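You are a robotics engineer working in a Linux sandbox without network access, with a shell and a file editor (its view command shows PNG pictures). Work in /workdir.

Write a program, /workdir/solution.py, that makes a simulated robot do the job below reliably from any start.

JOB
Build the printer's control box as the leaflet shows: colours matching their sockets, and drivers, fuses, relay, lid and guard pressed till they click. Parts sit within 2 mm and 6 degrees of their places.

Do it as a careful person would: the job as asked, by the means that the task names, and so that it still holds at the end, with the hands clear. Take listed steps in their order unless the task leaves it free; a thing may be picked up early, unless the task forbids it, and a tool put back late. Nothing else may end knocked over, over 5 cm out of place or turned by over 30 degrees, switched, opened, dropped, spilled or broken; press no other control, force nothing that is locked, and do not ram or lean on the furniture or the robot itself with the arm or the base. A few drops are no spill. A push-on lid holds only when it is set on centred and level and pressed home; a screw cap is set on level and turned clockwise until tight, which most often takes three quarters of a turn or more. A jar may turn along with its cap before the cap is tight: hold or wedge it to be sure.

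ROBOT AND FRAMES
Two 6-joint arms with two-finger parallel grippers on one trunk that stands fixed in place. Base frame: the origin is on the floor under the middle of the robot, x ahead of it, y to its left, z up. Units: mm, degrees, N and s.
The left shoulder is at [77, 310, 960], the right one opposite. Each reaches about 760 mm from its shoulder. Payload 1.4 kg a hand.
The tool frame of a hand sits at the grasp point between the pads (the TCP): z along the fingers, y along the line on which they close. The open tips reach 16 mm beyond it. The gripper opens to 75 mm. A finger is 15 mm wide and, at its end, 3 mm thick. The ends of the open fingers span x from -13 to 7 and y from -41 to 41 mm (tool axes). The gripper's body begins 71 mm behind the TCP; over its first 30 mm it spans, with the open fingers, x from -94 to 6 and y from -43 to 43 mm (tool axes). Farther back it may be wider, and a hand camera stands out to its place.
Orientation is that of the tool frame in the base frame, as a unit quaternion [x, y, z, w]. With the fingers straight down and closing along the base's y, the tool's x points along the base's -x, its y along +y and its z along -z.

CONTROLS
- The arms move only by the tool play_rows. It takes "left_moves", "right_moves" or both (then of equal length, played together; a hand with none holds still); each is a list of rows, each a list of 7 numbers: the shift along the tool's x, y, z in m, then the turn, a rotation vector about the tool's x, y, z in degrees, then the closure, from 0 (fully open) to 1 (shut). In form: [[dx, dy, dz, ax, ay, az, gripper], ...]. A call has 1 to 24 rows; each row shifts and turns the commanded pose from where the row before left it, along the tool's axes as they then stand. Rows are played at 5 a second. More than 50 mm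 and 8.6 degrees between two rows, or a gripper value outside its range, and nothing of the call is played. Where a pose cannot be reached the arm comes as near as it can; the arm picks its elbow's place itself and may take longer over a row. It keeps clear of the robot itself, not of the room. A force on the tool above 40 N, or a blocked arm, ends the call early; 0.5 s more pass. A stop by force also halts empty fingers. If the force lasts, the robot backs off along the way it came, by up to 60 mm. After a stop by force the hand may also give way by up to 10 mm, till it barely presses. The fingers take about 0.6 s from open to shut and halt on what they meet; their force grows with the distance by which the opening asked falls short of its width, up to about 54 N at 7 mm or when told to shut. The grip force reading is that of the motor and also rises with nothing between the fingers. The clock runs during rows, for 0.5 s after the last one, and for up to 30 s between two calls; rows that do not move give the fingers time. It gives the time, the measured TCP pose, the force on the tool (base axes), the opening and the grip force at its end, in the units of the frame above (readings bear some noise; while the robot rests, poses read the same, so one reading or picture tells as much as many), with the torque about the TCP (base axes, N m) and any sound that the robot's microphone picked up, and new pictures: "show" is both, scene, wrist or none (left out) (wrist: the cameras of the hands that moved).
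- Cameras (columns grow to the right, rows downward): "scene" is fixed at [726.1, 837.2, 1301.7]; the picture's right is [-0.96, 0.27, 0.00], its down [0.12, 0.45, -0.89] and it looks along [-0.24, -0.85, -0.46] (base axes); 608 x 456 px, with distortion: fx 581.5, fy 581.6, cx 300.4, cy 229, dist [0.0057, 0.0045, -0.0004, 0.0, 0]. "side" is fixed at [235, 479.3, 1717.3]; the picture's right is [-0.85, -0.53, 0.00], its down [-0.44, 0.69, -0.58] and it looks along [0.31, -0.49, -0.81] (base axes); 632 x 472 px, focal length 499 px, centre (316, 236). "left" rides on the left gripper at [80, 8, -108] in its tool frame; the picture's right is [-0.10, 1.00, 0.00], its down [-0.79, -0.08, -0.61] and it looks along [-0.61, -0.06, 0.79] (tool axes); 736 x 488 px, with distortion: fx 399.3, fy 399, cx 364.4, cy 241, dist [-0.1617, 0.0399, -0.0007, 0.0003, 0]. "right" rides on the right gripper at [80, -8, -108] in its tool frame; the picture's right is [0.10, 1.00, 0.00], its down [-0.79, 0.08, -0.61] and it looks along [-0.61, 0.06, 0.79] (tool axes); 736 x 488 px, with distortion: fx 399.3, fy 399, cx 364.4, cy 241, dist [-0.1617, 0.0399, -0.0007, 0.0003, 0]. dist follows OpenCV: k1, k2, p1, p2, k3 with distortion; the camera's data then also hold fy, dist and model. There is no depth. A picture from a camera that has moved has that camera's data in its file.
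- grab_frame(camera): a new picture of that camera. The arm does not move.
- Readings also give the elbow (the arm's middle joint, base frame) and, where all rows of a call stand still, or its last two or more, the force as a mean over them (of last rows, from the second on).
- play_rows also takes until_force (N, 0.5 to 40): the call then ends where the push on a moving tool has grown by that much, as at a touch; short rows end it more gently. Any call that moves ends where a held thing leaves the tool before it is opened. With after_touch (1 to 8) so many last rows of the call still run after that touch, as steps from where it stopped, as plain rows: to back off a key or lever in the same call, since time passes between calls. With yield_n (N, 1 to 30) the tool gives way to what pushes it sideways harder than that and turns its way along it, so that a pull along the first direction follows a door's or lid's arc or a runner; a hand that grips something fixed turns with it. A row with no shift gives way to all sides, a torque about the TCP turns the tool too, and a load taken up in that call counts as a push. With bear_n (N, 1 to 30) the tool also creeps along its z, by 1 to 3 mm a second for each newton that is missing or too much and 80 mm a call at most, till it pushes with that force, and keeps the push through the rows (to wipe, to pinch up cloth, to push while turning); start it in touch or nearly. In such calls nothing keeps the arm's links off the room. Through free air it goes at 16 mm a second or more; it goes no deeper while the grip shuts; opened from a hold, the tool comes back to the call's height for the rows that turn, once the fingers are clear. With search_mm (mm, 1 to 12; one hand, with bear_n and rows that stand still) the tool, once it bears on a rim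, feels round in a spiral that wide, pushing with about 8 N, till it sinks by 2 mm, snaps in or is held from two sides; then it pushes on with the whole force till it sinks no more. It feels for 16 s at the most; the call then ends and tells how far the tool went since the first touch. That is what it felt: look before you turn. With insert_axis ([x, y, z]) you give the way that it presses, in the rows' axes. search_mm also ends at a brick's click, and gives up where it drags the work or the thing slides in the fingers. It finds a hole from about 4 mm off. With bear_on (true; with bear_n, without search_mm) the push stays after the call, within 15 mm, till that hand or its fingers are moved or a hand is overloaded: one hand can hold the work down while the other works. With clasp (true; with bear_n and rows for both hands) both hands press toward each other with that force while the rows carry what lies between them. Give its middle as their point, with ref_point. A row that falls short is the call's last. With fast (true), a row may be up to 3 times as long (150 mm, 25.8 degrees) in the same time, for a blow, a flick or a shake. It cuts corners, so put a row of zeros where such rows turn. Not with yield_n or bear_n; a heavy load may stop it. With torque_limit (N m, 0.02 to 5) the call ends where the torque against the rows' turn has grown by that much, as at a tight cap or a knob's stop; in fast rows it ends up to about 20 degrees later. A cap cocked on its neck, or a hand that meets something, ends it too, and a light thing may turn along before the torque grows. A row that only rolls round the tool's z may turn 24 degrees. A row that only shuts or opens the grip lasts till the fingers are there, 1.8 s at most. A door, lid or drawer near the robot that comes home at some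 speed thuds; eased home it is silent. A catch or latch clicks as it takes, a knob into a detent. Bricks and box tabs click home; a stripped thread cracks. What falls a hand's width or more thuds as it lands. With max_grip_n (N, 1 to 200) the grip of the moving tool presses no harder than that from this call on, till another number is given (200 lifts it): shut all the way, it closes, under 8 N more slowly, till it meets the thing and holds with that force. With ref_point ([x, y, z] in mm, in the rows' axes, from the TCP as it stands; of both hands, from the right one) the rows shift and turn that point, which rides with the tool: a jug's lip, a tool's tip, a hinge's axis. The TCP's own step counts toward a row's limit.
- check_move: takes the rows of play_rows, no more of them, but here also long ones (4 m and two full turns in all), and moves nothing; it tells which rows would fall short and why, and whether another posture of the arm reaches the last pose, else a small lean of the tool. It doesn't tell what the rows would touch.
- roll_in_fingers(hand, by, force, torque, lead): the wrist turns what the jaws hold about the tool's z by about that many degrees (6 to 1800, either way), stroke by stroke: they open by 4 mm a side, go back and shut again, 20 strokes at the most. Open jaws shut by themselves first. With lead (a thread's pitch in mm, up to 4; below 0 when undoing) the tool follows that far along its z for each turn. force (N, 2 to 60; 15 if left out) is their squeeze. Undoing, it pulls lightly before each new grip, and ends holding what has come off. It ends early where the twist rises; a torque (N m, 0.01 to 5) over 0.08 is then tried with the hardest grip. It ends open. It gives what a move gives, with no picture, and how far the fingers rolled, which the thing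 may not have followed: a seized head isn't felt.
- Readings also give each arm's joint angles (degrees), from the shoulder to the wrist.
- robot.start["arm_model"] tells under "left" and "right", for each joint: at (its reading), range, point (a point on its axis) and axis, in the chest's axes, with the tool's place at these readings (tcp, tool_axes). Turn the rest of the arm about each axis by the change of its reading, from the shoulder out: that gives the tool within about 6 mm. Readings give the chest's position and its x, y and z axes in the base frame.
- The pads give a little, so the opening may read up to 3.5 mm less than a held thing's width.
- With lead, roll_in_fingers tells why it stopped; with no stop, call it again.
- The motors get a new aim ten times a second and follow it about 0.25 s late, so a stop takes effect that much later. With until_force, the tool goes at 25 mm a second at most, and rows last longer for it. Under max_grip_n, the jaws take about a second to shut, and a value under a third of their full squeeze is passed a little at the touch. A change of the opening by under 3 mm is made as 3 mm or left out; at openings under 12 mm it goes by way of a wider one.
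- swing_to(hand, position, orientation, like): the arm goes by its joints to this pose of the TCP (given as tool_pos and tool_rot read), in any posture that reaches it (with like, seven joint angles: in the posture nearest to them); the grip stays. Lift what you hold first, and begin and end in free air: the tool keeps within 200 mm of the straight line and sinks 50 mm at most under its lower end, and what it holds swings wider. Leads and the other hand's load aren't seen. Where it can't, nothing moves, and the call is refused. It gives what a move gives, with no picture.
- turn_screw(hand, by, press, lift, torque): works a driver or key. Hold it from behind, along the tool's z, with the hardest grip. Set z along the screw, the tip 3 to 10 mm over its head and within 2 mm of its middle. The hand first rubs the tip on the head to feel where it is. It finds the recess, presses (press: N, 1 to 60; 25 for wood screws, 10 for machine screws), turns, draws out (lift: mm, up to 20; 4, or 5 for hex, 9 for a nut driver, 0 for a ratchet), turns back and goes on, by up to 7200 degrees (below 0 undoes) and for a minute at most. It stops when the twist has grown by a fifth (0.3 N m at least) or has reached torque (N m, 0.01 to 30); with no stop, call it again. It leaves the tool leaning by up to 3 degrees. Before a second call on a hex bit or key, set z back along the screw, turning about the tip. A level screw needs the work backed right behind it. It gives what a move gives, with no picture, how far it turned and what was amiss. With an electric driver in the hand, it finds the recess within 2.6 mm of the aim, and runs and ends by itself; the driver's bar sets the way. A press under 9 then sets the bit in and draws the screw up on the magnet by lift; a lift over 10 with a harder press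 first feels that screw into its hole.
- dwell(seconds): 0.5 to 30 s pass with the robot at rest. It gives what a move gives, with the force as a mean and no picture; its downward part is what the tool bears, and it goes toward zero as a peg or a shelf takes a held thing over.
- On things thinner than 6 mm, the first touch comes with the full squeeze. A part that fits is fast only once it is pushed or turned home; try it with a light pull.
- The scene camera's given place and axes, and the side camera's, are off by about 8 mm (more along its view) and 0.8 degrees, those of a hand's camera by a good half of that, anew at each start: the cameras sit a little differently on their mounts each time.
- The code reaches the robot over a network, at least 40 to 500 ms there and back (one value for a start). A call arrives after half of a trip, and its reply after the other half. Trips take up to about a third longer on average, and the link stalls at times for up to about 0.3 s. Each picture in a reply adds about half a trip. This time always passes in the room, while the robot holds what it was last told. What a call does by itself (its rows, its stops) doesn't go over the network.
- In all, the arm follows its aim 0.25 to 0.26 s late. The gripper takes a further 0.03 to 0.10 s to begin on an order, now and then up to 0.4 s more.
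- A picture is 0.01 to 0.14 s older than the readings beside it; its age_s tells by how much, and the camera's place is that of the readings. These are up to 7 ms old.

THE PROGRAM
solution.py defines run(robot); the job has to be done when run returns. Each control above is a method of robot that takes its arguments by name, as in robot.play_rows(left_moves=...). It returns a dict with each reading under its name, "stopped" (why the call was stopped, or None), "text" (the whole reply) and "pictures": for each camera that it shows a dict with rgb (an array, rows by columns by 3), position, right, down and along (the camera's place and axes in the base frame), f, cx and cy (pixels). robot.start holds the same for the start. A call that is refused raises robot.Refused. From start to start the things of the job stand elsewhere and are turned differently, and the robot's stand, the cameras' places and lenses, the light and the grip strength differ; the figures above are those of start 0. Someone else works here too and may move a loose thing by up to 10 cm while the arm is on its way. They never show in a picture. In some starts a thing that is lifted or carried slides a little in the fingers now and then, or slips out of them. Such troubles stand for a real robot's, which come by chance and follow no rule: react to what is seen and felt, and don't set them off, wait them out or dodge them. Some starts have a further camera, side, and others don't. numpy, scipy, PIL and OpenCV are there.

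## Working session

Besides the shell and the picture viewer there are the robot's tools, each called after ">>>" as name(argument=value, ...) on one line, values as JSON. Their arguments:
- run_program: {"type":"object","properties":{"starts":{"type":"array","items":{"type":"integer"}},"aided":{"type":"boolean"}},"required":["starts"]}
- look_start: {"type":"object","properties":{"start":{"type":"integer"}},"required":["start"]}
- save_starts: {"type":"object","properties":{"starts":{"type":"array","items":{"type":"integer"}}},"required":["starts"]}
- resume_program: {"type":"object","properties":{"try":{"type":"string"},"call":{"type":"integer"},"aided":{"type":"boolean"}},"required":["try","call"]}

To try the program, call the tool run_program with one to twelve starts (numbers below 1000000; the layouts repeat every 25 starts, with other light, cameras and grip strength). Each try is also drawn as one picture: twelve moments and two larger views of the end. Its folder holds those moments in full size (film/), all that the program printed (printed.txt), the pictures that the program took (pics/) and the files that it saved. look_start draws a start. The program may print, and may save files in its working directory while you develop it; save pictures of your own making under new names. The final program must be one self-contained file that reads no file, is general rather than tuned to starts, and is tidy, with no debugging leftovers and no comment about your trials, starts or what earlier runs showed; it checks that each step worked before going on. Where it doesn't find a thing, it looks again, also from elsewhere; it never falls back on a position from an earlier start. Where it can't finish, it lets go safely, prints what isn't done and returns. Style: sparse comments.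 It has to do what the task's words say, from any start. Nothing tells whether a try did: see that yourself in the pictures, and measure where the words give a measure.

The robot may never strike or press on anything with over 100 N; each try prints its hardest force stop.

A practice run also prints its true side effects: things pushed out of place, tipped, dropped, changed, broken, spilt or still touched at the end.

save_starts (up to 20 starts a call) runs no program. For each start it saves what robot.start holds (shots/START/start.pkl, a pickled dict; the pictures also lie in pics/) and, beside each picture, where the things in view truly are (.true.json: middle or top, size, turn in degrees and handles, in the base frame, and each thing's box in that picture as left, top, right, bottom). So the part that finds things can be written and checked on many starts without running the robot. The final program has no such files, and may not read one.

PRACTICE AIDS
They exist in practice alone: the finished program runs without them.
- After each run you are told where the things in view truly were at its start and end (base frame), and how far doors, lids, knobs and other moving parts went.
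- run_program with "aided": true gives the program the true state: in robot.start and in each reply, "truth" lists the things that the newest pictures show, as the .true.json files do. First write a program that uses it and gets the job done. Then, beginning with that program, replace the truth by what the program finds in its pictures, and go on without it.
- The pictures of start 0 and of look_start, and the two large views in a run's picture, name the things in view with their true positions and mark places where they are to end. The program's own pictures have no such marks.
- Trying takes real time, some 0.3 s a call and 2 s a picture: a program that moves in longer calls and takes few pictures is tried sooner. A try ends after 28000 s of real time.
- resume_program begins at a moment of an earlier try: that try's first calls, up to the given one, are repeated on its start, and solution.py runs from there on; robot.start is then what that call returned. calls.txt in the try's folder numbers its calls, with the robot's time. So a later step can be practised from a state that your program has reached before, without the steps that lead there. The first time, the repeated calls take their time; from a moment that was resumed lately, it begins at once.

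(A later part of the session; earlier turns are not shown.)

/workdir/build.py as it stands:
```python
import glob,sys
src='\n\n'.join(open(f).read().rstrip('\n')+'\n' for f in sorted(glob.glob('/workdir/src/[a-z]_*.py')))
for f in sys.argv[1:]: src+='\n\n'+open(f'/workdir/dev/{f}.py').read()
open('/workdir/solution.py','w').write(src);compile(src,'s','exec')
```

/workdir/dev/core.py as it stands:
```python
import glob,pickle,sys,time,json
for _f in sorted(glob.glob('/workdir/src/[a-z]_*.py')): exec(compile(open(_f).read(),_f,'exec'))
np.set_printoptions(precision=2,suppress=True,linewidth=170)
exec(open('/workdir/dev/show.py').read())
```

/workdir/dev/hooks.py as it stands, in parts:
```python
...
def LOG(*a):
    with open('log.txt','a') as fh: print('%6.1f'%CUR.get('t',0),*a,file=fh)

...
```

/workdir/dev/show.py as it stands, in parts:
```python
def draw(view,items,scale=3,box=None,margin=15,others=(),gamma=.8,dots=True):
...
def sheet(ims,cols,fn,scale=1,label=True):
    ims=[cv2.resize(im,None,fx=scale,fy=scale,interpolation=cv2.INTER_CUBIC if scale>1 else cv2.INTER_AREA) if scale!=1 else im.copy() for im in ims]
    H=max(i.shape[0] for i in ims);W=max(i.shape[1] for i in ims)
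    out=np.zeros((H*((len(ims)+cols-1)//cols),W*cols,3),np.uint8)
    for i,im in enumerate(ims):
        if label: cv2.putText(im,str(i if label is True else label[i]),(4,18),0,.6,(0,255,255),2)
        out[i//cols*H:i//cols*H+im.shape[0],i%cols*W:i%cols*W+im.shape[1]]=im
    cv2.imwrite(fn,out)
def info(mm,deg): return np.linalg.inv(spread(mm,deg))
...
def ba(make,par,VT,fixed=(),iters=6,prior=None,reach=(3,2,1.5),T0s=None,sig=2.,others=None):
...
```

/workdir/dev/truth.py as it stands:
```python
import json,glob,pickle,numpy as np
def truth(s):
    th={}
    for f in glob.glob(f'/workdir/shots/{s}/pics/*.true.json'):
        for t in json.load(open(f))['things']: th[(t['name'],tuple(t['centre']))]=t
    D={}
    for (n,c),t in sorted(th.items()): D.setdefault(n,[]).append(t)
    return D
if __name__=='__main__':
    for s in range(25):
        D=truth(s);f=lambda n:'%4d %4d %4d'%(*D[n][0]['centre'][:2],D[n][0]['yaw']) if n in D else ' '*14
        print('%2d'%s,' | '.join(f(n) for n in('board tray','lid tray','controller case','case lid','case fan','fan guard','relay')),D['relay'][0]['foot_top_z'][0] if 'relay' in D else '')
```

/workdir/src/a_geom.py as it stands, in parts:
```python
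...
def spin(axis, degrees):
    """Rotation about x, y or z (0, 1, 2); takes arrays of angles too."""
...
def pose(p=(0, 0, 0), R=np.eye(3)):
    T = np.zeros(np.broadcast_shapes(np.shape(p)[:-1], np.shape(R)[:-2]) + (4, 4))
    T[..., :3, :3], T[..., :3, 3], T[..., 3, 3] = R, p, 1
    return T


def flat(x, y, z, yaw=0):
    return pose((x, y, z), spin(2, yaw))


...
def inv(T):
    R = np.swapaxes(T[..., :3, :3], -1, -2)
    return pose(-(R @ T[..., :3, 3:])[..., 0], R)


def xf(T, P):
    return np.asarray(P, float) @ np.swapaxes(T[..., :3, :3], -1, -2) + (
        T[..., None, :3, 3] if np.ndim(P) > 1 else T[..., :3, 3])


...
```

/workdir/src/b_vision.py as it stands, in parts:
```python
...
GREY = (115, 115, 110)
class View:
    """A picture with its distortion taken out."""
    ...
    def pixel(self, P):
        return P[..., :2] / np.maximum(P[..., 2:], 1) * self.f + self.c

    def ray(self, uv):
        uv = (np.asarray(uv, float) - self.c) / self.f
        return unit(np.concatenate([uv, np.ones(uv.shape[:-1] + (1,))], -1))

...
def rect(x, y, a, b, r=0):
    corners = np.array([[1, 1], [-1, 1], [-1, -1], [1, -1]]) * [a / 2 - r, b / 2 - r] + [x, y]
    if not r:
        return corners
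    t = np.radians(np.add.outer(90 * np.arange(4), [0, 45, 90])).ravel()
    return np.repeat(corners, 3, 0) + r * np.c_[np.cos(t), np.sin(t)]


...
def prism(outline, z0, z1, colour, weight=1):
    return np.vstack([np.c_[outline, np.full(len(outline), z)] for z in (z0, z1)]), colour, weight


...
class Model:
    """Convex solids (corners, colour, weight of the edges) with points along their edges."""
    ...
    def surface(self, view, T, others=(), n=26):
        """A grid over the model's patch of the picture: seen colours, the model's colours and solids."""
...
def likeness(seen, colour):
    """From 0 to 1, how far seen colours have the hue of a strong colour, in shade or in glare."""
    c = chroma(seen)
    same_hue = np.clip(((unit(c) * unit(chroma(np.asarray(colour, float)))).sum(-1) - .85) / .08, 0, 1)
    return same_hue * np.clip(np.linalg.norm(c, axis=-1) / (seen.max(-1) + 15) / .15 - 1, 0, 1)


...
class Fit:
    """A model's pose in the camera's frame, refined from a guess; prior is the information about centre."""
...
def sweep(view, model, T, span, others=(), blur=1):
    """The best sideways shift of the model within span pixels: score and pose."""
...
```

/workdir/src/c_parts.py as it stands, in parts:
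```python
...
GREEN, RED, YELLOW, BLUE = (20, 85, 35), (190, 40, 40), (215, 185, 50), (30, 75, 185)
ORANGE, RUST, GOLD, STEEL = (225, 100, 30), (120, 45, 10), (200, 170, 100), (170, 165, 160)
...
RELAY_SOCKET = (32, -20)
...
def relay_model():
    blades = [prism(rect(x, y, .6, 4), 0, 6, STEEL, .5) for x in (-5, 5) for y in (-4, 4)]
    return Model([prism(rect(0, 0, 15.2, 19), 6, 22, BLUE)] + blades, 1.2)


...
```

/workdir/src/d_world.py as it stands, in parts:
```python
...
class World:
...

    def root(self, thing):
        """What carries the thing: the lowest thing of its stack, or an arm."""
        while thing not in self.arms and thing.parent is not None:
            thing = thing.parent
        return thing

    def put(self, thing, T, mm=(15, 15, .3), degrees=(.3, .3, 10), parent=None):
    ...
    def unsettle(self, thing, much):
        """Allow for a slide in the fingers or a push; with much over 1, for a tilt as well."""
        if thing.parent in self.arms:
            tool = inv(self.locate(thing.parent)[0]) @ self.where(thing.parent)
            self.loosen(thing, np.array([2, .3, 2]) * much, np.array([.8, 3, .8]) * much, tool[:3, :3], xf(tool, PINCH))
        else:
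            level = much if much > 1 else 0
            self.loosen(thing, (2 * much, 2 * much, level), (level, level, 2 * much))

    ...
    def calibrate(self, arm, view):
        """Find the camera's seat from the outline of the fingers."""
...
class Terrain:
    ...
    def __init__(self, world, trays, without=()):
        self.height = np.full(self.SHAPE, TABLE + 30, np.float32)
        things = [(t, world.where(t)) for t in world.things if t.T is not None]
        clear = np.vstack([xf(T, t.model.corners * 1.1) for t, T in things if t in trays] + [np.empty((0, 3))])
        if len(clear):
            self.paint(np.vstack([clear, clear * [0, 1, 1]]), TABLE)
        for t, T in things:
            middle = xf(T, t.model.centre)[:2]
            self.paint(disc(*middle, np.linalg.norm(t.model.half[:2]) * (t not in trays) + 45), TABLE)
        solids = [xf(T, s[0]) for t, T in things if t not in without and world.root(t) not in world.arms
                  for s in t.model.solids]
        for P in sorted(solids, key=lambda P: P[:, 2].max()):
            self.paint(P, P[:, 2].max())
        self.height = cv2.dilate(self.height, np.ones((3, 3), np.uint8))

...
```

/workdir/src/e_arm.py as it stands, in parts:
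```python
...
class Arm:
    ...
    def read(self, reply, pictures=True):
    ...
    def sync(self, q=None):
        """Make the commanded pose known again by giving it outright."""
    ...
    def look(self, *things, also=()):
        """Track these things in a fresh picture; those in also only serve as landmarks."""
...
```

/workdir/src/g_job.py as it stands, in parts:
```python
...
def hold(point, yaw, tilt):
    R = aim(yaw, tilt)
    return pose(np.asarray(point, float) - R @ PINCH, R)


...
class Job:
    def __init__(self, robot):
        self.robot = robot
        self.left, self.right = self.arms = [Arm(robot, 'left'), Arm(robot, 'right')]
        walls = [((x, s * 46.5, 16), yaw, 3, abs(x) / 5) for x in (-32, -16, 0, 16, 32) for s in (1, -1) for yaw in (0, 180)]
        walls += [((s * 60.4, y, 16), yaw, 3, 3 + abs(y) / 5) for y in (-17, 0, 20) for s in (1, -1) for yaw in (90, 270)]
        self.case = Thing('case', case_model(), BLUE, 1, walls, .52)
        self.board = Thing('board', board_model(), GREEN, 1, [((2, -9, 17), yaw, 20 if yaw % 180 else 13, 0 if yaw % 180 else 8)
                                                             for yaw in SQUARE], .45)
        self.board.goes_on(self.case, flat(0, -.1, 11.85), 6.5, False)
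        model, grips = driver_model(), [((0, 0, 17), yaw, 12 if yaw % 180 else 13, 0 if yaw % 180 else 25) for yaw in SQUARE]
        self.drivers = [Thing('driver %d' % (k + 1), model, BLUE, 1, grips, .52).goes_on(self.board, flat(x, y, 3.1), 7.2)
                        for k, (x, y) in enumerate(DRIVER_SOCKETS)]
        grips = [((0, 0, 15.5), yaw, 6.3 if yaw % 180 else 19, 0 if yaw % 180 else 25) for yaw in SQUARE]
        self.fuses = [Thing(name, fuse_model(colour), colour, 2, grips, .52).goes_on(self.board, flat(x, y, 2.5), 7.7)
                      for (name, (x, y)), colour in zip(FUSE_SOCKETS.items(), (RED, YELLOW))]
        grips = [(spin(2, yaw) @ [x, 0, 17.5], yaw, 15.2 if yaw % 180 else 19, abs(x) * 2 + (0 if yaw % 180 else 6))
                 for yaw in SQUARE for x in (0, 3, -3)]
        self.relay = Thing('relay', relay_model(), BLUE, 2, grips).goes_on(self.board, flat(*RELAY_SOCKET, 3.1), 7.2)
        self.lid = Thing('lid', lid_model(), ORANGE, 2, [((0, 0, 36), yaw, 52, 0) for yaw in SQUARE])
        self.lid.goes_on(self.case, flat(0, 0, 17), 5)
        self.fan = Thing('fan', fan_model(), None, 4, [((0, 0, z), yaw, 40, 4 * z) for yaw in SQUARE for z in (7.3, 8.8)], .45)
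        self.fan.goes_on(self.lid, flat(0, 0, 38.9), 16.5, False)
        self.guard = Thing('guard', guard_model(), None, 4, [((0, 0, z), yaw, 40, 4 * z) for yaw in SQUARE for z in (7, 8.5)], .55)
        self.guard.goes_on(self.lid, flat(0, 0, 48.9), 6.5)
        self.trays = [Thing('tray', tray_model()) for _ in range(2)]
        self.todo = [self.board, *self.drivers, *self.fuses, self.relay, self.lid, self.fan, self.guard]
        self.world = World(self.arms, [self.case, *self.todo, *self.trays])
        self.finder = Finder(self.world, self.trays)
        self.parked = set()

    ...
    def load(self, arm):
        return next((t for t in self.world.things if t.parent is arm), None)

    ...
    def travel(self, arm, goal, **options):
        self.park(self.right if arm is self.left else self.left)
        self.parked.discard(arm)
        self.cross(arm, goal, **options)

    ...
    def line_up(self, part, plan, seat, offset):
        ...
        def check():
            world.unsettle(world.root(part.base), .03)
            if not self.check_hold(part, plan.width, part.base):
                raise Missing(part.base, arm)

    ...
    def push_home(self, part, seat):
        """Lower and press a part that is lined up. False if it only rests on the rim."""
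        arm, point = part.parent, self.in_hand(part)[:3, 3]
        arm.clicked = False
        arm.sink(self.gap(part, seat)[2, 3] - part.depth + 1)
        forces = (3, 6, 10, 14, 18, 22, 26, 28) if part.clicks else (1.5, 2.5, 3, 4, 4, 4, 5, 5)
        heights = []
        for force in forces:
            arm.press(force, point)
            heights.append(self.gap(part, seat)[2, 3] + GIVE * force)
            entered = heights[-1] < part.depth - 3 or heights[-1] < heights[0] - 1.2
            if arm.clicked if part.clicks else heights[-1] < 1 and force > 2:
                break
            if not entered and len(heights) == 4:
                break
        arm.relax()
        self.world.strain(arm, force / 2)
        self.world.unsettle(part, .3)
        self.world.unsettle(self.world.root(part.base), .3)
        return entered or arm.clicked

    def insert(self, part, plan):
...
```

View /workdir/start0/pics/000_scene.png

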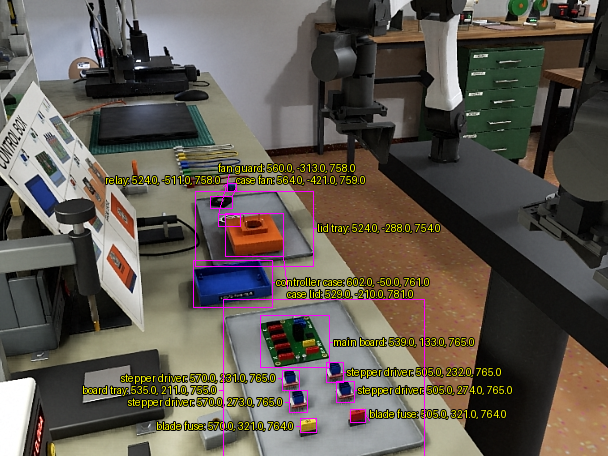

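```bash
cd /workdir && python - <<'E'
import sys;sys.path.insert(0,'dev')
from truth import truth
for s in (0,6,14):
    D=truth(s);print(s,D['relay'])
print(truth(6).keys())
print(truth(6)['controller case'],truth(6)['blade fuse'])
E
cat dev/t1.py; tail -30 runs/010_start6/printed.txt; ls runs/010_start6 | head -20
```

```text
0 [{'name': 'relay', 'centre': [524.0, -511.0, 758.0], 'size': [16.0, 19.0, 22.0], 'yaw': -102.0, 'tilt': 90, 'foot_top_z': [750.0, 765.0]}]
6 [{'name': 'relay', 'centre': [483.0, -507.0, 758.0], 'size': [16.0, 19.0, 22.0], 'yaw': 98.0, 'tilt': 90, 'foot_top_z': [750.0, 765.0], 'box': [-21, 282, -17, 290]}]
14 [{'name': 'relay', 'centre': [550.0, -520.0, 761.0], 'size': [16.0, 19.0, 22.0], 'yaw': -97.0, 'tilt': 180, 'foot_top_z': [750.0, 772.0], 'box': [-20, 317, -8, 335]}]
dict_keys(['blade fuse', 'board tray', 'brass insert', 'case fan', 'case lid', 'controller case', 'fan guard', 'lid tray', 'main board', 'relay', 'sensor block', 'stepper driver'])
[{'name': 'controller case', 'centre': [411.0, -39.0, 761.0], 'size': [124.0, 96.0, 22.0], 'yaw': -89.0, 'tilt': 0, 'foot_top_z': [750.0, 772.0], 'box': [160, 126, 319, 241]}] [{'name': 'blade fuse', 'centre': [345.0, 319.0, 764.0], 'size': [6.0, 19.0, 20.0], 'yaw': -88.0, 'tilt': 2, 'foot_top_z': [754.0, 774.0], 'box': [630, 46, 653, 76]}, {'name': 'blade fuse', 'centre': [410.0, 321.0, 764.0], 'size': [6.0, 19.0, 20.0], 'yaw': -88.0, 'tilt': 2, 'foot_top_z': [754.0, 774.0], 'box': [620, 119, 637, 146]}]
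exec(open('/workdir/dev/core.py').read())
def looks(run):
    out=[];fh=open(glob.glob('/workdir/runs/%s*/looks.pkl'%run)[0],'rb')
    while 1:
        try: out.append(pickle.load(fh))
        except EOFError: return out
def err(A,B): return untwist(inv(A)@B)*[1,1,1,57.3,57.3,57.3]
if __name__=='__main__':
  L=looks('009');B,C=board_model(),case_model()
  ims=[]
  for n in(2,14,16,22,23,24,27,28,30,33):
    l=L[n];v=View(l['pic']);Ci=inv(l['cam']);hand=(hand_model(l['width']),Ci@l['tool'])
    Tb=Ci@l['things']['board'][0];Tc=Ci@l['things']['case'][0]
    if n==2:
        ims.append(draw(v,[(C,Tc)],3,dots=False));continue
    best=None
    for dz in(0,3.5,7):
        f=locate(v,B,Tb@pose([0,0,dz]),info(10,5),15,[hand,(C,Tc)])
        if best is None or f.score>best.score: best=f
    fb=best
    fc=locate(v,C,Tc,info(10,5),15,[hand,(B,fb.T)])
    print(n,'%.2f %.2f'%(fb.score,fc.score),err(fc.T,fb.T),np.sqrt(np.diag(np.linalg.inv(fc.H)))[:3])
    if n in(16,30): ims.append(draw(v,[(C,fc.T),(B,fb.T)],3))
  sheet(ims,2,'/workdir/v/a.png',1)
calls.txt
film
film.png
log.txt
look000.jpg
look001.jpg
look002.jpg
look003.jpg
look004.jpg
look005.jpg
look006.jpg
look007.jpg
look008.jpg
look009.jpg
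look010.jpg
look011.jpg
look012.jpg
look013.jpg
look014.jpg
look015.jpg
```

```bash
cd /workdir && cat > /tmp/a.py <<'E'
exec(open('/workdir/dev/core.py').read())
L=pickle.load(open('/workdir/runs/004_start6/log.pkl','rb'))
print(type(L),len(L));print(type(L[180]), L[180].keys() if hasattr(L[180],'keys') else [type(x) for x in L[180]])
E
python /tmp/a.py; sed -n 1,30p dev/t9.py
```

```text
<class 'list'> 195
<class 'dict'> dict_keys(['stopped', 'text', 'time', 'left_tool_pos', 'left_tool_rot', 'left_ft_force', 'left_moment', 'left_grip_width', 'left_grasp_force', 'left_joint angles', 'left_elbow', 'right_tool_pos', 'right_tool_rot', 'right_ft_force', 'right_moment', 'right_grip_width', 'right_grasp_force', 'right_joint angles', 'right_elbow', "right joints allow a turn about the tool's z of", 'chest position', 'chest axes', 'pictures', 'cmd', 'qcmd', 'hand', 'tag', 'g'])
exec(open('/workdir/dev/jba.py').read())
Ts,views=pickle.load(open('v/right.pkl','rb'));C0=case_model();B=board_model()
src=open('dev/t8.py').read();exec(src[src.index('def case'):src.index('def lid')])
VT=[];O=[]
for v,C,hm,hT in views[:10]:
    T=inv(C)@Ts[0];o=[(hm,hT)]
    fs=[locate(v,C0,T@pose([0,0,dz],spin(0,a)),info(10,5),20,o,scales=(.97,.985,1,1.015,1.03)) for dz in(0,) for a in(-2,0,2)]
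    f=max(fs,key=lambda f:f.score);print(np.array([g.score for g in fs]),err(T,f.T));VT.append((v,f.T));O.append(o)
L=looks('009');Bs=[]
for n in(14,16,22,24,30):
    l=L[n];v=View(l['pic']);Ci=inv(l['cam']);hand=(hand_model(l['width']),Ci@l['tool'])
    Tb=Ci@l['things']['board'][0];Tc=Ci@l['things']['case'][0]
    fb=max((locate(v,B,Tb@pose([0,0,dz]),info(10,5),15,[hand,(C0,Tc)]) for dz in((0,) if n<16 else(0,3.5,7))),key=lambda f:f.score)
    o=[hand,(B,fb.T)];fc=locate(v,C0,Tc,info(10,5),15,o,scales=(.985,1,1.015));VT.append((v,fc.T));O.append(o);Bs.append(fb)
import inspect
par={n:p.default for n,p in inspect.signature(case).parameters.items()};par['a']=123.8
par,VT=ba(case,par,VT,fixed=('a','h'),others=O,iters=8)
for (v,T),fb in zip(VT[10:],Bs): print(err(T,fb.T))
```

```bash
cd /workdir && cat > /tmp/a.py <<'E'
exec(open('/workdir/dev/core.py').read())
L=pickle.load(open('/workdir/runs/004_start6/log.pkl','rb'))
ims=[]
for i in range(179,190):
    o=L[i]
    if not o.get('pictures'): continue
    v=View(o['pictures']['right']);uv=v.pixel(xf(inv(v.given),[483,-507,758]))
    lk=likeness(v.soft,BLUE);ys,xs=np.nonzero(lk>.8);k=np.hypot(xs-uv[0],ys-uv[1])<70
    c=np.array([xs[k].mean(),ys[k].mean()]);print(i,o['tag'],v.given[:3,3],c)
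    ims.append(draw(v,[],3,np.r_[c-55,c+55].clip(0)))
sheet(ims,4,'v/a.png')
E
rm -f v/a.png; python /tmp/a.py
```

```text
179 relay [ 486.7 -455.6  911.7] [428.24 185.52]
181 relay [ 492.6 -404.4  874.2] [449.25 214.65]
183 relay [ 406.  -438.9  872.7] [418.35 214.65]
185 relay [ 381.5 -513.5  872.5] [397.79 196.08]
187 relay [ 454.  -549.8  910.2] [431.86 124.95]
189 relay [ 415.  -586.5  873.9] [407.8  178.65]
```

View /workdir/v/a.png

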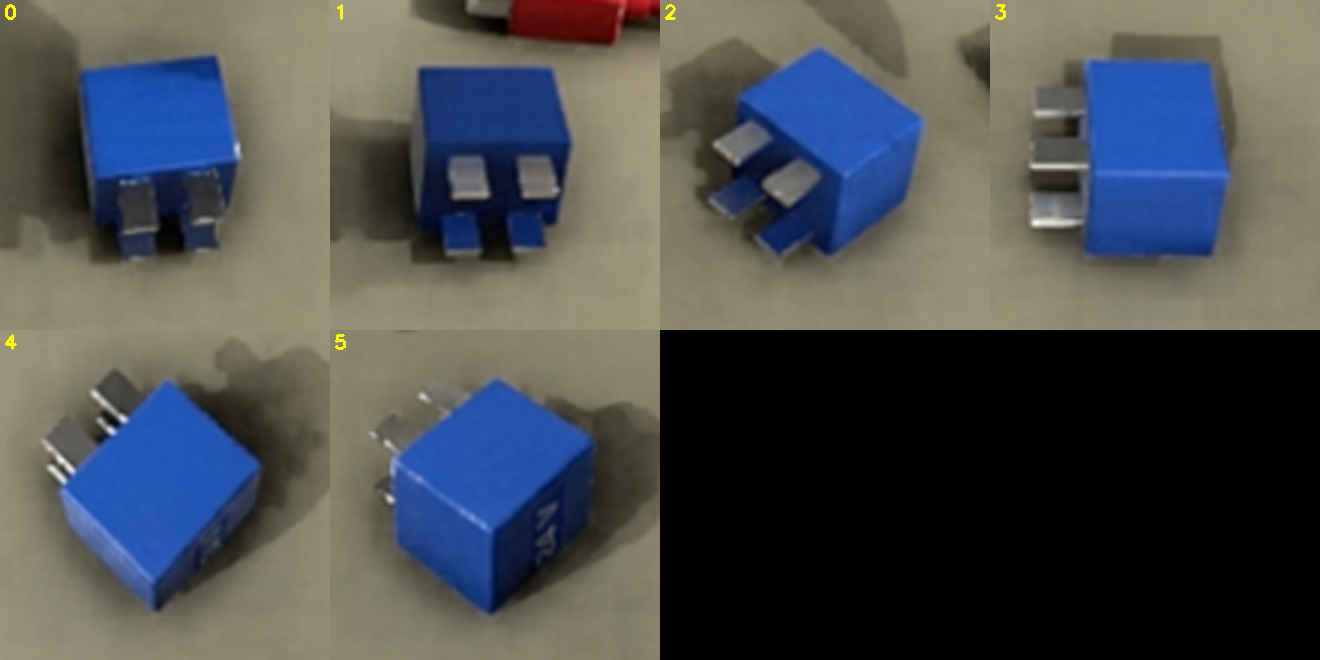

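```bash
cd /workdir && cat > dev/t18.py <<'E'
exec(open('/workdir/dev/core.py').read())
L=pickle.load(open('/workdir/runs/004_start6/log.pkl','rb'))
def agreement(view, model, T, others=()):
    seen, colour, who = model.surface(view, T, others, 40)
    shares = []
    for hue in (BLUE,):
        a, b = likeness(seen, hue)[who > -2], (colour == hue).all(1)[who > -2]
        shares.append((np.minimum(a, b).sum()+3) / (np.maximum(a, b).sum()+3))
    return np.mean(shares)
M=relay_model();ims=[];VT=[]
for i in range(179,190,2):
    o=L[i];v=View(o['pictures']['right']);uv=v.pixel(xf(inv(v.given),[483,-507,758]))
    lk=likeness(v.soft,BLUE);ys,xs=np.nonzero(lk>.8);k=np.hypot(xs-uv[0],ys-uv[1])<70
    c=np.array([xs[k].mean(),ys[k].mean()]);C=v.given;ray=C[:3,:3]@v.ray(c);res=[];t0=time.time()
    for k,R0 in enumerate([np.eye(3),spin(0,180),spin(0,90),spin(1,90)]):
        for yaw in range(0,180 if k<2 else 360,15):
            R=spin(2,yaw)@R0;h=-((M.corners-M.centre)@R[2]).min();p=C[:3,3]+ray*(750+h-C[2,3])/ray[2]
            s,V=sweep(v,M,inv(C)@pose(p-R@M.centre,R),12);res.append((s,k,yaw,V))
    res.sort(key=lambda r:-r[0]);out=[]
    for s,k,yaw,V in res[:14]:
        f=Fit(v,M,V,V,info(8,5),(),(5,4,2.5,1.5));out.append((f.score+agreement(v,M,f.T),f.score,s,k,yaw,f.T))
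    out.sort(key=lambda r:-r[0]);print(i,'%.1fs'%(time.time()-t0),['%.2f %.2f %.2f k%d y%d'%o[:5] for o in out[:6]])
    VT.append((v,out[0][5]))
def relay(a=15.2,b=19,h=22,z=6,bx=5,by=4,bw=4,z0=0):
    blades = [prism(rect(x, y, .6, bw), z0, z, STEEL, .5) for x in (-bx, bx) for y in (-by, by)]
    return Model([prism(rect(0, 0, a, b), z, h, BLUE)] + blades, 1.2)
par,VT=ba(relay,dict(a=15.2,b=19,h=22,z=6,bx=5,by=4,bw=4,z0=0),VT,fixed=('b','h'))
M=relay(**par)
sheet([draw(v,[(M,T)],4) for v,T in VT],3,'v/a.png')
E
rm -f v/a.png; python dev/t18.py
```

```text
179 0.6s ['1.53 0.65 0.52 k3 y270', '1.52 0.67 0.56 k0 y90', '1.46 0.63 0.38 k0 y105', '1.44 0.59 0.34 k3 y105', '1.36 0.53 0.44 k3 y90', '1.19 0.46 0.41 k1 y90']
181 0.6s ['1.38 0.62 0.51 k3 y90', '1.35 0.60 0.53 k0 y90', '1.33 0.57 0.45 k3 y270', '1.27 0.56 0.43 k0 y0', '1.25 0.54 0.46 k2 y180', '1.21 0.46 0.43 k2 y195']
183 0.6s ['1.50 0.65 0.44 k3 y270', '1.49 0.67 0.37 k3 y105', '1.49 0.64 0.32 k3 y285', '1.48 0.66 0.46 k3 y90', '1.42 0.60 0.35 k0 y105', '1.41 0.60 0.48 k0 y90']
185 0.7s ['1.70 0.75 0.52 k3 y270', '1.69 0.73 0.42 k3 y285', '1.63 0.67 0.42 k3 y105', '1.62 0.66 0.44 k3 y90', '1.56 0.62 0.52 k2 y270', '1.55 0.59 0.50 k2 y285']
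187 0.6s ['1.68 0.76 0.45 k0 y105', '1.68 0.74 0.41 k3 y285', '1.68 0.74 0.51 k3 y270', '1.63 0.70 0.48 k0 y90', '1.53 0.59 0.43 k2 y270', '1.51 0.61 0.41 k3 y105']
189 0.6s ['1.66 0.70 0.39 k3 y285', '1.65 0.69 0.48 k3 y270', '1.55 0.59 0.49 k0 y90', '1.54 0.59 0.45 k0 y105', '1.47 0.57 0.37 k3 y90', '1.47 0.58 0.37 k3 y105']
scores [0.68 0.59 0.67 0.76 0.75 0.71] rms 0.19507715364178266
a=15.19, b=19.00, h=22.00, z=6.01, bx=5.11, by=4.13, bw=3.92, z0=-0.24
```

View /workdir/v/a.png

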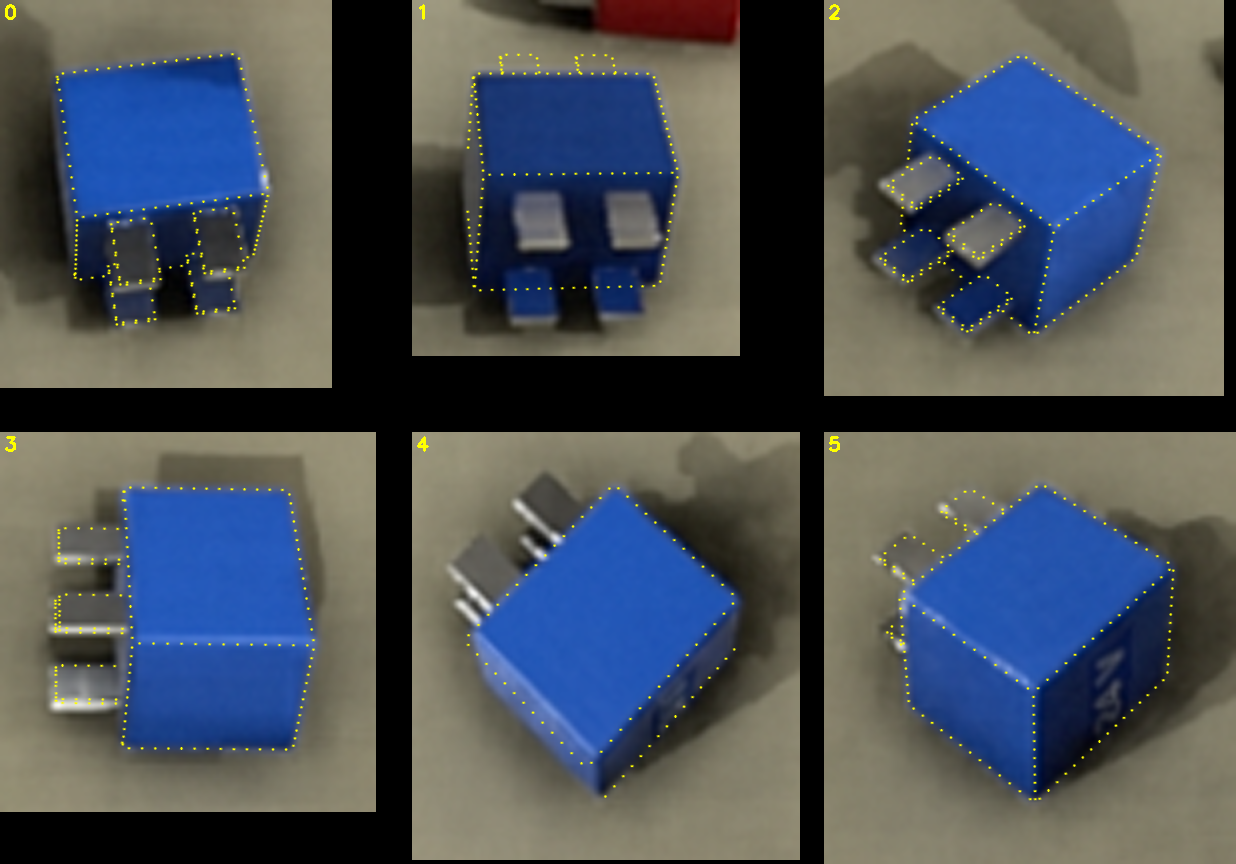

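```bash
cd /workdir && cat > dev/t18.py <<'E'
exec(open('/workdir/dev/core.py').read())
L=pickle.load(open('/workdir/runs/004_start6/log.pkl','rb'))
def relay(a=15.2,b=19,h=22,z=6,bx=5,by=4,bw=4,z0=-.6,t=.8):
    blades = [prism(rect(x, y, t, bw), z0, z, GREY, 1) for x in (-bx, bx) for y in (-by, by)]
    return Model([prism(rect(0, 0, a, b), z, h, BLUE)] + blades, 1.2)
M=relay();ims=[];VT=[];S=[]
def guess(v,c,R):
    C=v.given;ray=C[:3,:3]@v.ray(c);h=-((M.corners-M.centre)@R[2]).min();p=C[:3,3]+ray*(750+h-C[2,3])/ray[2]
    return sweep(v,M,inv(C)@pose(p-R@M.centre,R),12)
for i in range(179,190,2):
    o=L[i];v=View(o['pictures']['right']);uv=v.pixel(xf(inv(v.given),[483,-507,758]))
    lk=likeness(v.soft,BLUE);ys,xs=np.nonzero(lk>.8);k=np.hypot(xs-uv[0],ys-uv[1])<70
    c=np.array([xs[k].mean(),ys[k].mean()]);S.append((v,c))
    fs=[Fit(v,M,V,V,info(8,5),(),(5,4,2.5,1.5)) for s,V in [guess(v,c,spin(2,y)@spin(1,90)) for y in (270,278,286)]]
    VT.append((v,max(fs,key=lambda f:f.score).T))
par,VT=ba(relay,dict(a=15.2,b=19,h=22,z=6,bx=5,by=4,bw=4,z0=-.6,t=.8),VT,fixed=('b','h'),iters=12,reach=(2.5,2,1.5))
M=relay(**par)
sheet([draw(v,[(M,T)],4) for v,T in VT],3,'v/a.png')
for v,c in S:
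    res=[]
    for k,R0 in enumerate([np.eye(3),spin(0,180),spin(0,90),spin(1,90)]):
        for yaw in range(0,180 if k<2 else 360,15):
            s,V=guess(v,c,spin(2,yaw)@R0);res.append((s,k,yaw,V))
    res.sort(key=lambda r:-r[0]);out=[]
    for s,k,yaw,V in res[:14]:
        f=Fit(v,M,V,V,info(8,5),(),(5,4,2.5,1.5));out.append(((f.score-.3)*f.seen,f.score,s,k,yaw,f.T))
    out.sort(key=lambda r:-r[0]);print(['%.1f %.2f %.2f k%d y%d'%o[:5] for o in out[:6]])
E
rm -f v/a.png; python dev/t18.py
```

```text
scores [0.62 0.51 0.6  0.74 0.78 0.68] rms 0.21025171962629144
a=15.15, b=19.00, h=22.00, z=6.04, bx=5.18, by=4.17, bw=4.06, z0=-0.60, t=0.83
['43.2 0.61 0.30 k3 y285', '42.6 0.61 0.49 k3 y270', '24.4 0.60 0.53 k0 y90', '23.8 0.58 0.39 k0 y105', '17.5 0.47 0.35 k3 y90', '10.2 0.45 0.38 k0 y0']
['33.0 0.51 0.42 k3 y270', '23.6 0.57 0.47 k3 y90', '22.2 0.55 0.52 k0 y90', '20.1 0.52 0.43 k2 y180', '17.6 0.54 0.42 k0 y0', '16.8 0.49 0.33 k0 y105']
['46.3 0.60 0.29 k3 y285', '45.8 0.60 0.43 k3 y270', '31.6 0.60 0.34 k3 y105', '31.2 0.60 0.40 k3 y90', '26.9 0.57 0.43 k0 y90', '22.5 0.53 0.33 k0 y105']
['57.8 0.75 0.42 k3 y285', '57.4 0.74 0.50 k3 y270', '33.2 0.56 0.47 k2 y0', '31.7 0.55 0.40 k2 y15', '24.3 0.52 0.35 k3 y105', '24.1 0.52 0.34 k3 y90']
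['57.3 0.78 0.39 k3 y285', '56.6 0.78 0.49 k3 y270', '29.0 0.70 0.47 k0 y90', '28.5 0.71 0.45 k0 y105', '26.4 0.58 0.41 k2 y0', '23.9 0.48 0.37 k3 y90']
['43.5 0.68 0.34 k3 y285', '43.1 0.68 0.40 k3 y270', '22.8 0.55 0.43 k0 y105', '22.5 0.54 0.48 k0 y90', '15.9 0.41 0.31 k3 y90', '13.0 0.39 0.31 k3 y105']
```

View /workdir/v/a.png

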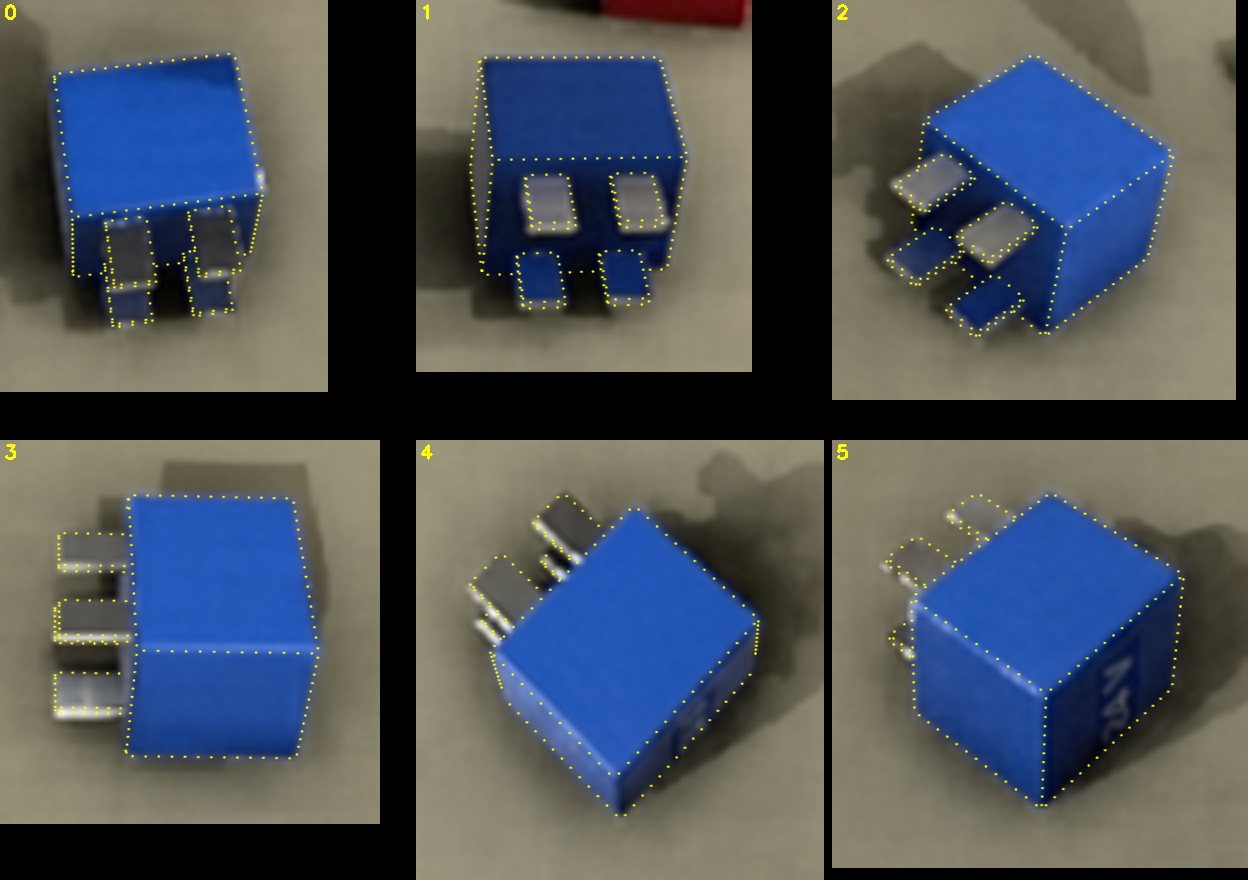

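```bash
cd /workdir && python - <<'E'
import re
p='src/c_parts.py';s=open(p).read()
s=s.replace("""    blades = [prism(rect(x, y, .6, 4), 0, 6, STEEL, .5) for x in (-5, 5) for y in (-4, 4)]
    return Model([prism(rect(0, 0, 15.2, 19), 6, 22, BLUE)] + blades, 1.2)""","""    blades = [prism(rect(x, y, .8, 4), 0, 6.5, GREY) for x in (-5.1, 5.1) for y in (-4.1, 4.1)]
    return Model([prism(rect(0, 0, 15.15, 19), 6.5, 22.5, BLUE)] + blades, 1.2)""")
open(p,'w').write(s)
p='src/g_job.py';s=open(p).read()
s=s.replace("[x, 0, 17.5], yaw, 15.2","[x, 0, 18], yaw, 15.2").replace("flat(*RELAY_SOCKET, 3.1), 7.2)","flat(*RELAY_SOCKET, 2.6), 7.6)")
open(p,'w').write(s)
p='src/d_world.py';s=open(p).read()
s=s.replace('''        """Allow for a slide in the fingers or a push; with much over 1, for a tilt as well."""
''','''        """Allow for a slide in the fingers or a push; with much over 1, for a tilt as well."""
        thing = self.bottom(thing)
''')
s=s.replace('''    def root(self, thing):
        """What carries the thing: the lowest thing of its stack, or an arm."""
        while thing not in self.arms and thing.parent is not None:
            thing = thing.parent
        return thing
''','''    def bottom(self, thing):
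        """The lowest thing of its stack."""
        while thing.parent in self.things:
            thing = thing.parent
        return thing
''')
s=s.replace("world.root(t) not in world.arms","world.bottom(t).parent is None")
open(p,'w').write(s)
p='src/g_job.py';s=open(p).read()
s=s.replace("world.unsettle(world.root(part.base), .03)","world.unsettle(part.base, .03)").replace("self.world.unsettle(self.world.root(part.base), .3)","self.world.unsettle(part.base, .3)")
open(p,'w').write(s)
E
cat > dev/x4.py <<'E'
def run(robot):
    j=Job(robot);w=j.world
    for a in j.arms:
        LOG(w.calibrate(a,a.view),w.calibrate(a,a.view),w.x[a.slot[25:]]);a.view=None;a.sync()
    pickle.dump((robot.start,),open('start.pkl','wb'))
    tr={}
    for a,ps in((j.left,[(260,330),(390,330),(390,110),(260,110)]),(j.right,[(260,-400),(390,-400),(390,-160),(260,-160)])):
        for x,y in ps:
            j.travel(a,hold((x,y,960),0,5),show=True);a.look()
            for t in CUR.get('truth',[]): tr[t['name'],tuple(np.round(np.array(t['centre'])/8))]=t
    pickle.dump(list(tr.values()),open('truth.pkl','wb'))
E
python build.py show hooks aid x4; python - <<'E'
import sys;sys.path.insert(0,'/workdir/dev')
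from truth import truth
import numpy as np
for s in range(25):
    D=truth(s)
    print(s,{k:[t['tilt'] for t in v] for k,v in D.items() if k in('case fan','fan guard','case lid','main board','controller case','stepper driver','relay') and any(t['tilt'] for t in v)},[t['yaw'] for k in ('board tray','main board','stepper driver','blade fuse') for t in D.get(k,[])])
E
```

```text
0 {'relay': [90]} [-90.0, -90.0, -90.0, -90.0, -90.0, -90.0, -90.0, -90.0]
1 {'relay': [90]} [-93.0, -93.0, -93.0, -93.0, -93.0, -93.0, -93.0, -93.0]
2 {'relay': [90]} [-88.0, -88.0, -88.0, -88.0, -88.0, -88.0, -88.0, -88.0]
3 {'relay': [90]} [-92.0, -92.0, -92.0, -92.0, -92.0, -92.0, -92.0, -92.0]
4 {'relay': [90]} [-86.0, -86.0, -86.0, -86.0, -86.0, -86.0, -86.0]
5 {'relay': [90]} [-85.0, -85.0, -85.0, -85.0, -85.0, -85.0, -85.0, -85.0]
6 {'relay': [90]} [-88.0, -88.0, -88.0, -88.0, -88.0, -88.0, -88.0, -88.0]
7 {'relay': [90]} [-97.0, -97.0, -97.0, -97.0, -97.0, -97.0, -97.0, -97.0]
8 {'relay': [90]} [-94.0, -94.0, -94.0, -94.0, -94.0, -94.0, -94.0, -94.0]
9 {'relay': [90]} [-89.0, -89.0, -89.0, -89.0, -89.0, -89.0, -89.0, -89.0]
10 {'relay': [90]} [-89.0, -89.0, -89.0, -89.0, -89.0, -89.0, -89.0, -89.0]
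11 {'relay': [90]} [-94.0, -94.0, -94.0, -94.0, -94.0, -94.0, -94.0, -94.0]
12 {'relay': [90]} [-96.0, -96.0, -96.0, -96.0, -96.0, -96.0, -96.0, -96.0]
13 {'relay': [90]} [-89.0, -89.0, -89.0, -89.0, -89.0, -89.0, -89.0, -89.0]
14 {'relay': [180]} [-83.0, -83.0, -83.0, -83.0, -83.0, -83.0, -83.0, -83.0]
15 {'relay': [90]} [-92.0, -92.0, -92.0, -92.0, -92.0, -92.0, -92.0]
16 {'relay': [90]} [-89.0, -89.0, -89.0, -89.0, -89.0, -89.0, -89.0, -89.0]
17 {'relay': [90]} [-90.0, -90.0, -90.0, -90.0, -90.0, -90.0, -90.0, -90.0]
18 {'relay': [90]} [-87.0, -87.0, -87.0, -87.0, -87.0, -87.0, -87.0, -87.0]
19 {'relay': [90]} [-94.0, -94.0, -94.0, -94.0, -94.0, -94.0, -94.0, -94.0]
20 {'relay': [90]} [-87.0, -87.0, -87.0, -87.0, -87.0, -87.0, -87.0, -87.0]
21 {'relay': [90]} [-89.0, -89.0, -89.0, -89.0, -89.0, -89.0, -89.0, -89.0]
22 {'relay': [90]} [-89.0, -89.0, -89.0, -89.0, -89.0, -89.0, -89.0, -89.0]
23 {'relay': [90]} [-91.0, -91.0, -91.0, -91.0, -91.0, -91.0, -91.0, -91.0]
24 {'relay': [90]} [-95.0, -95.0, -95.0, -95.0, -95.0, -95.0, -95.0, -95.0]
```

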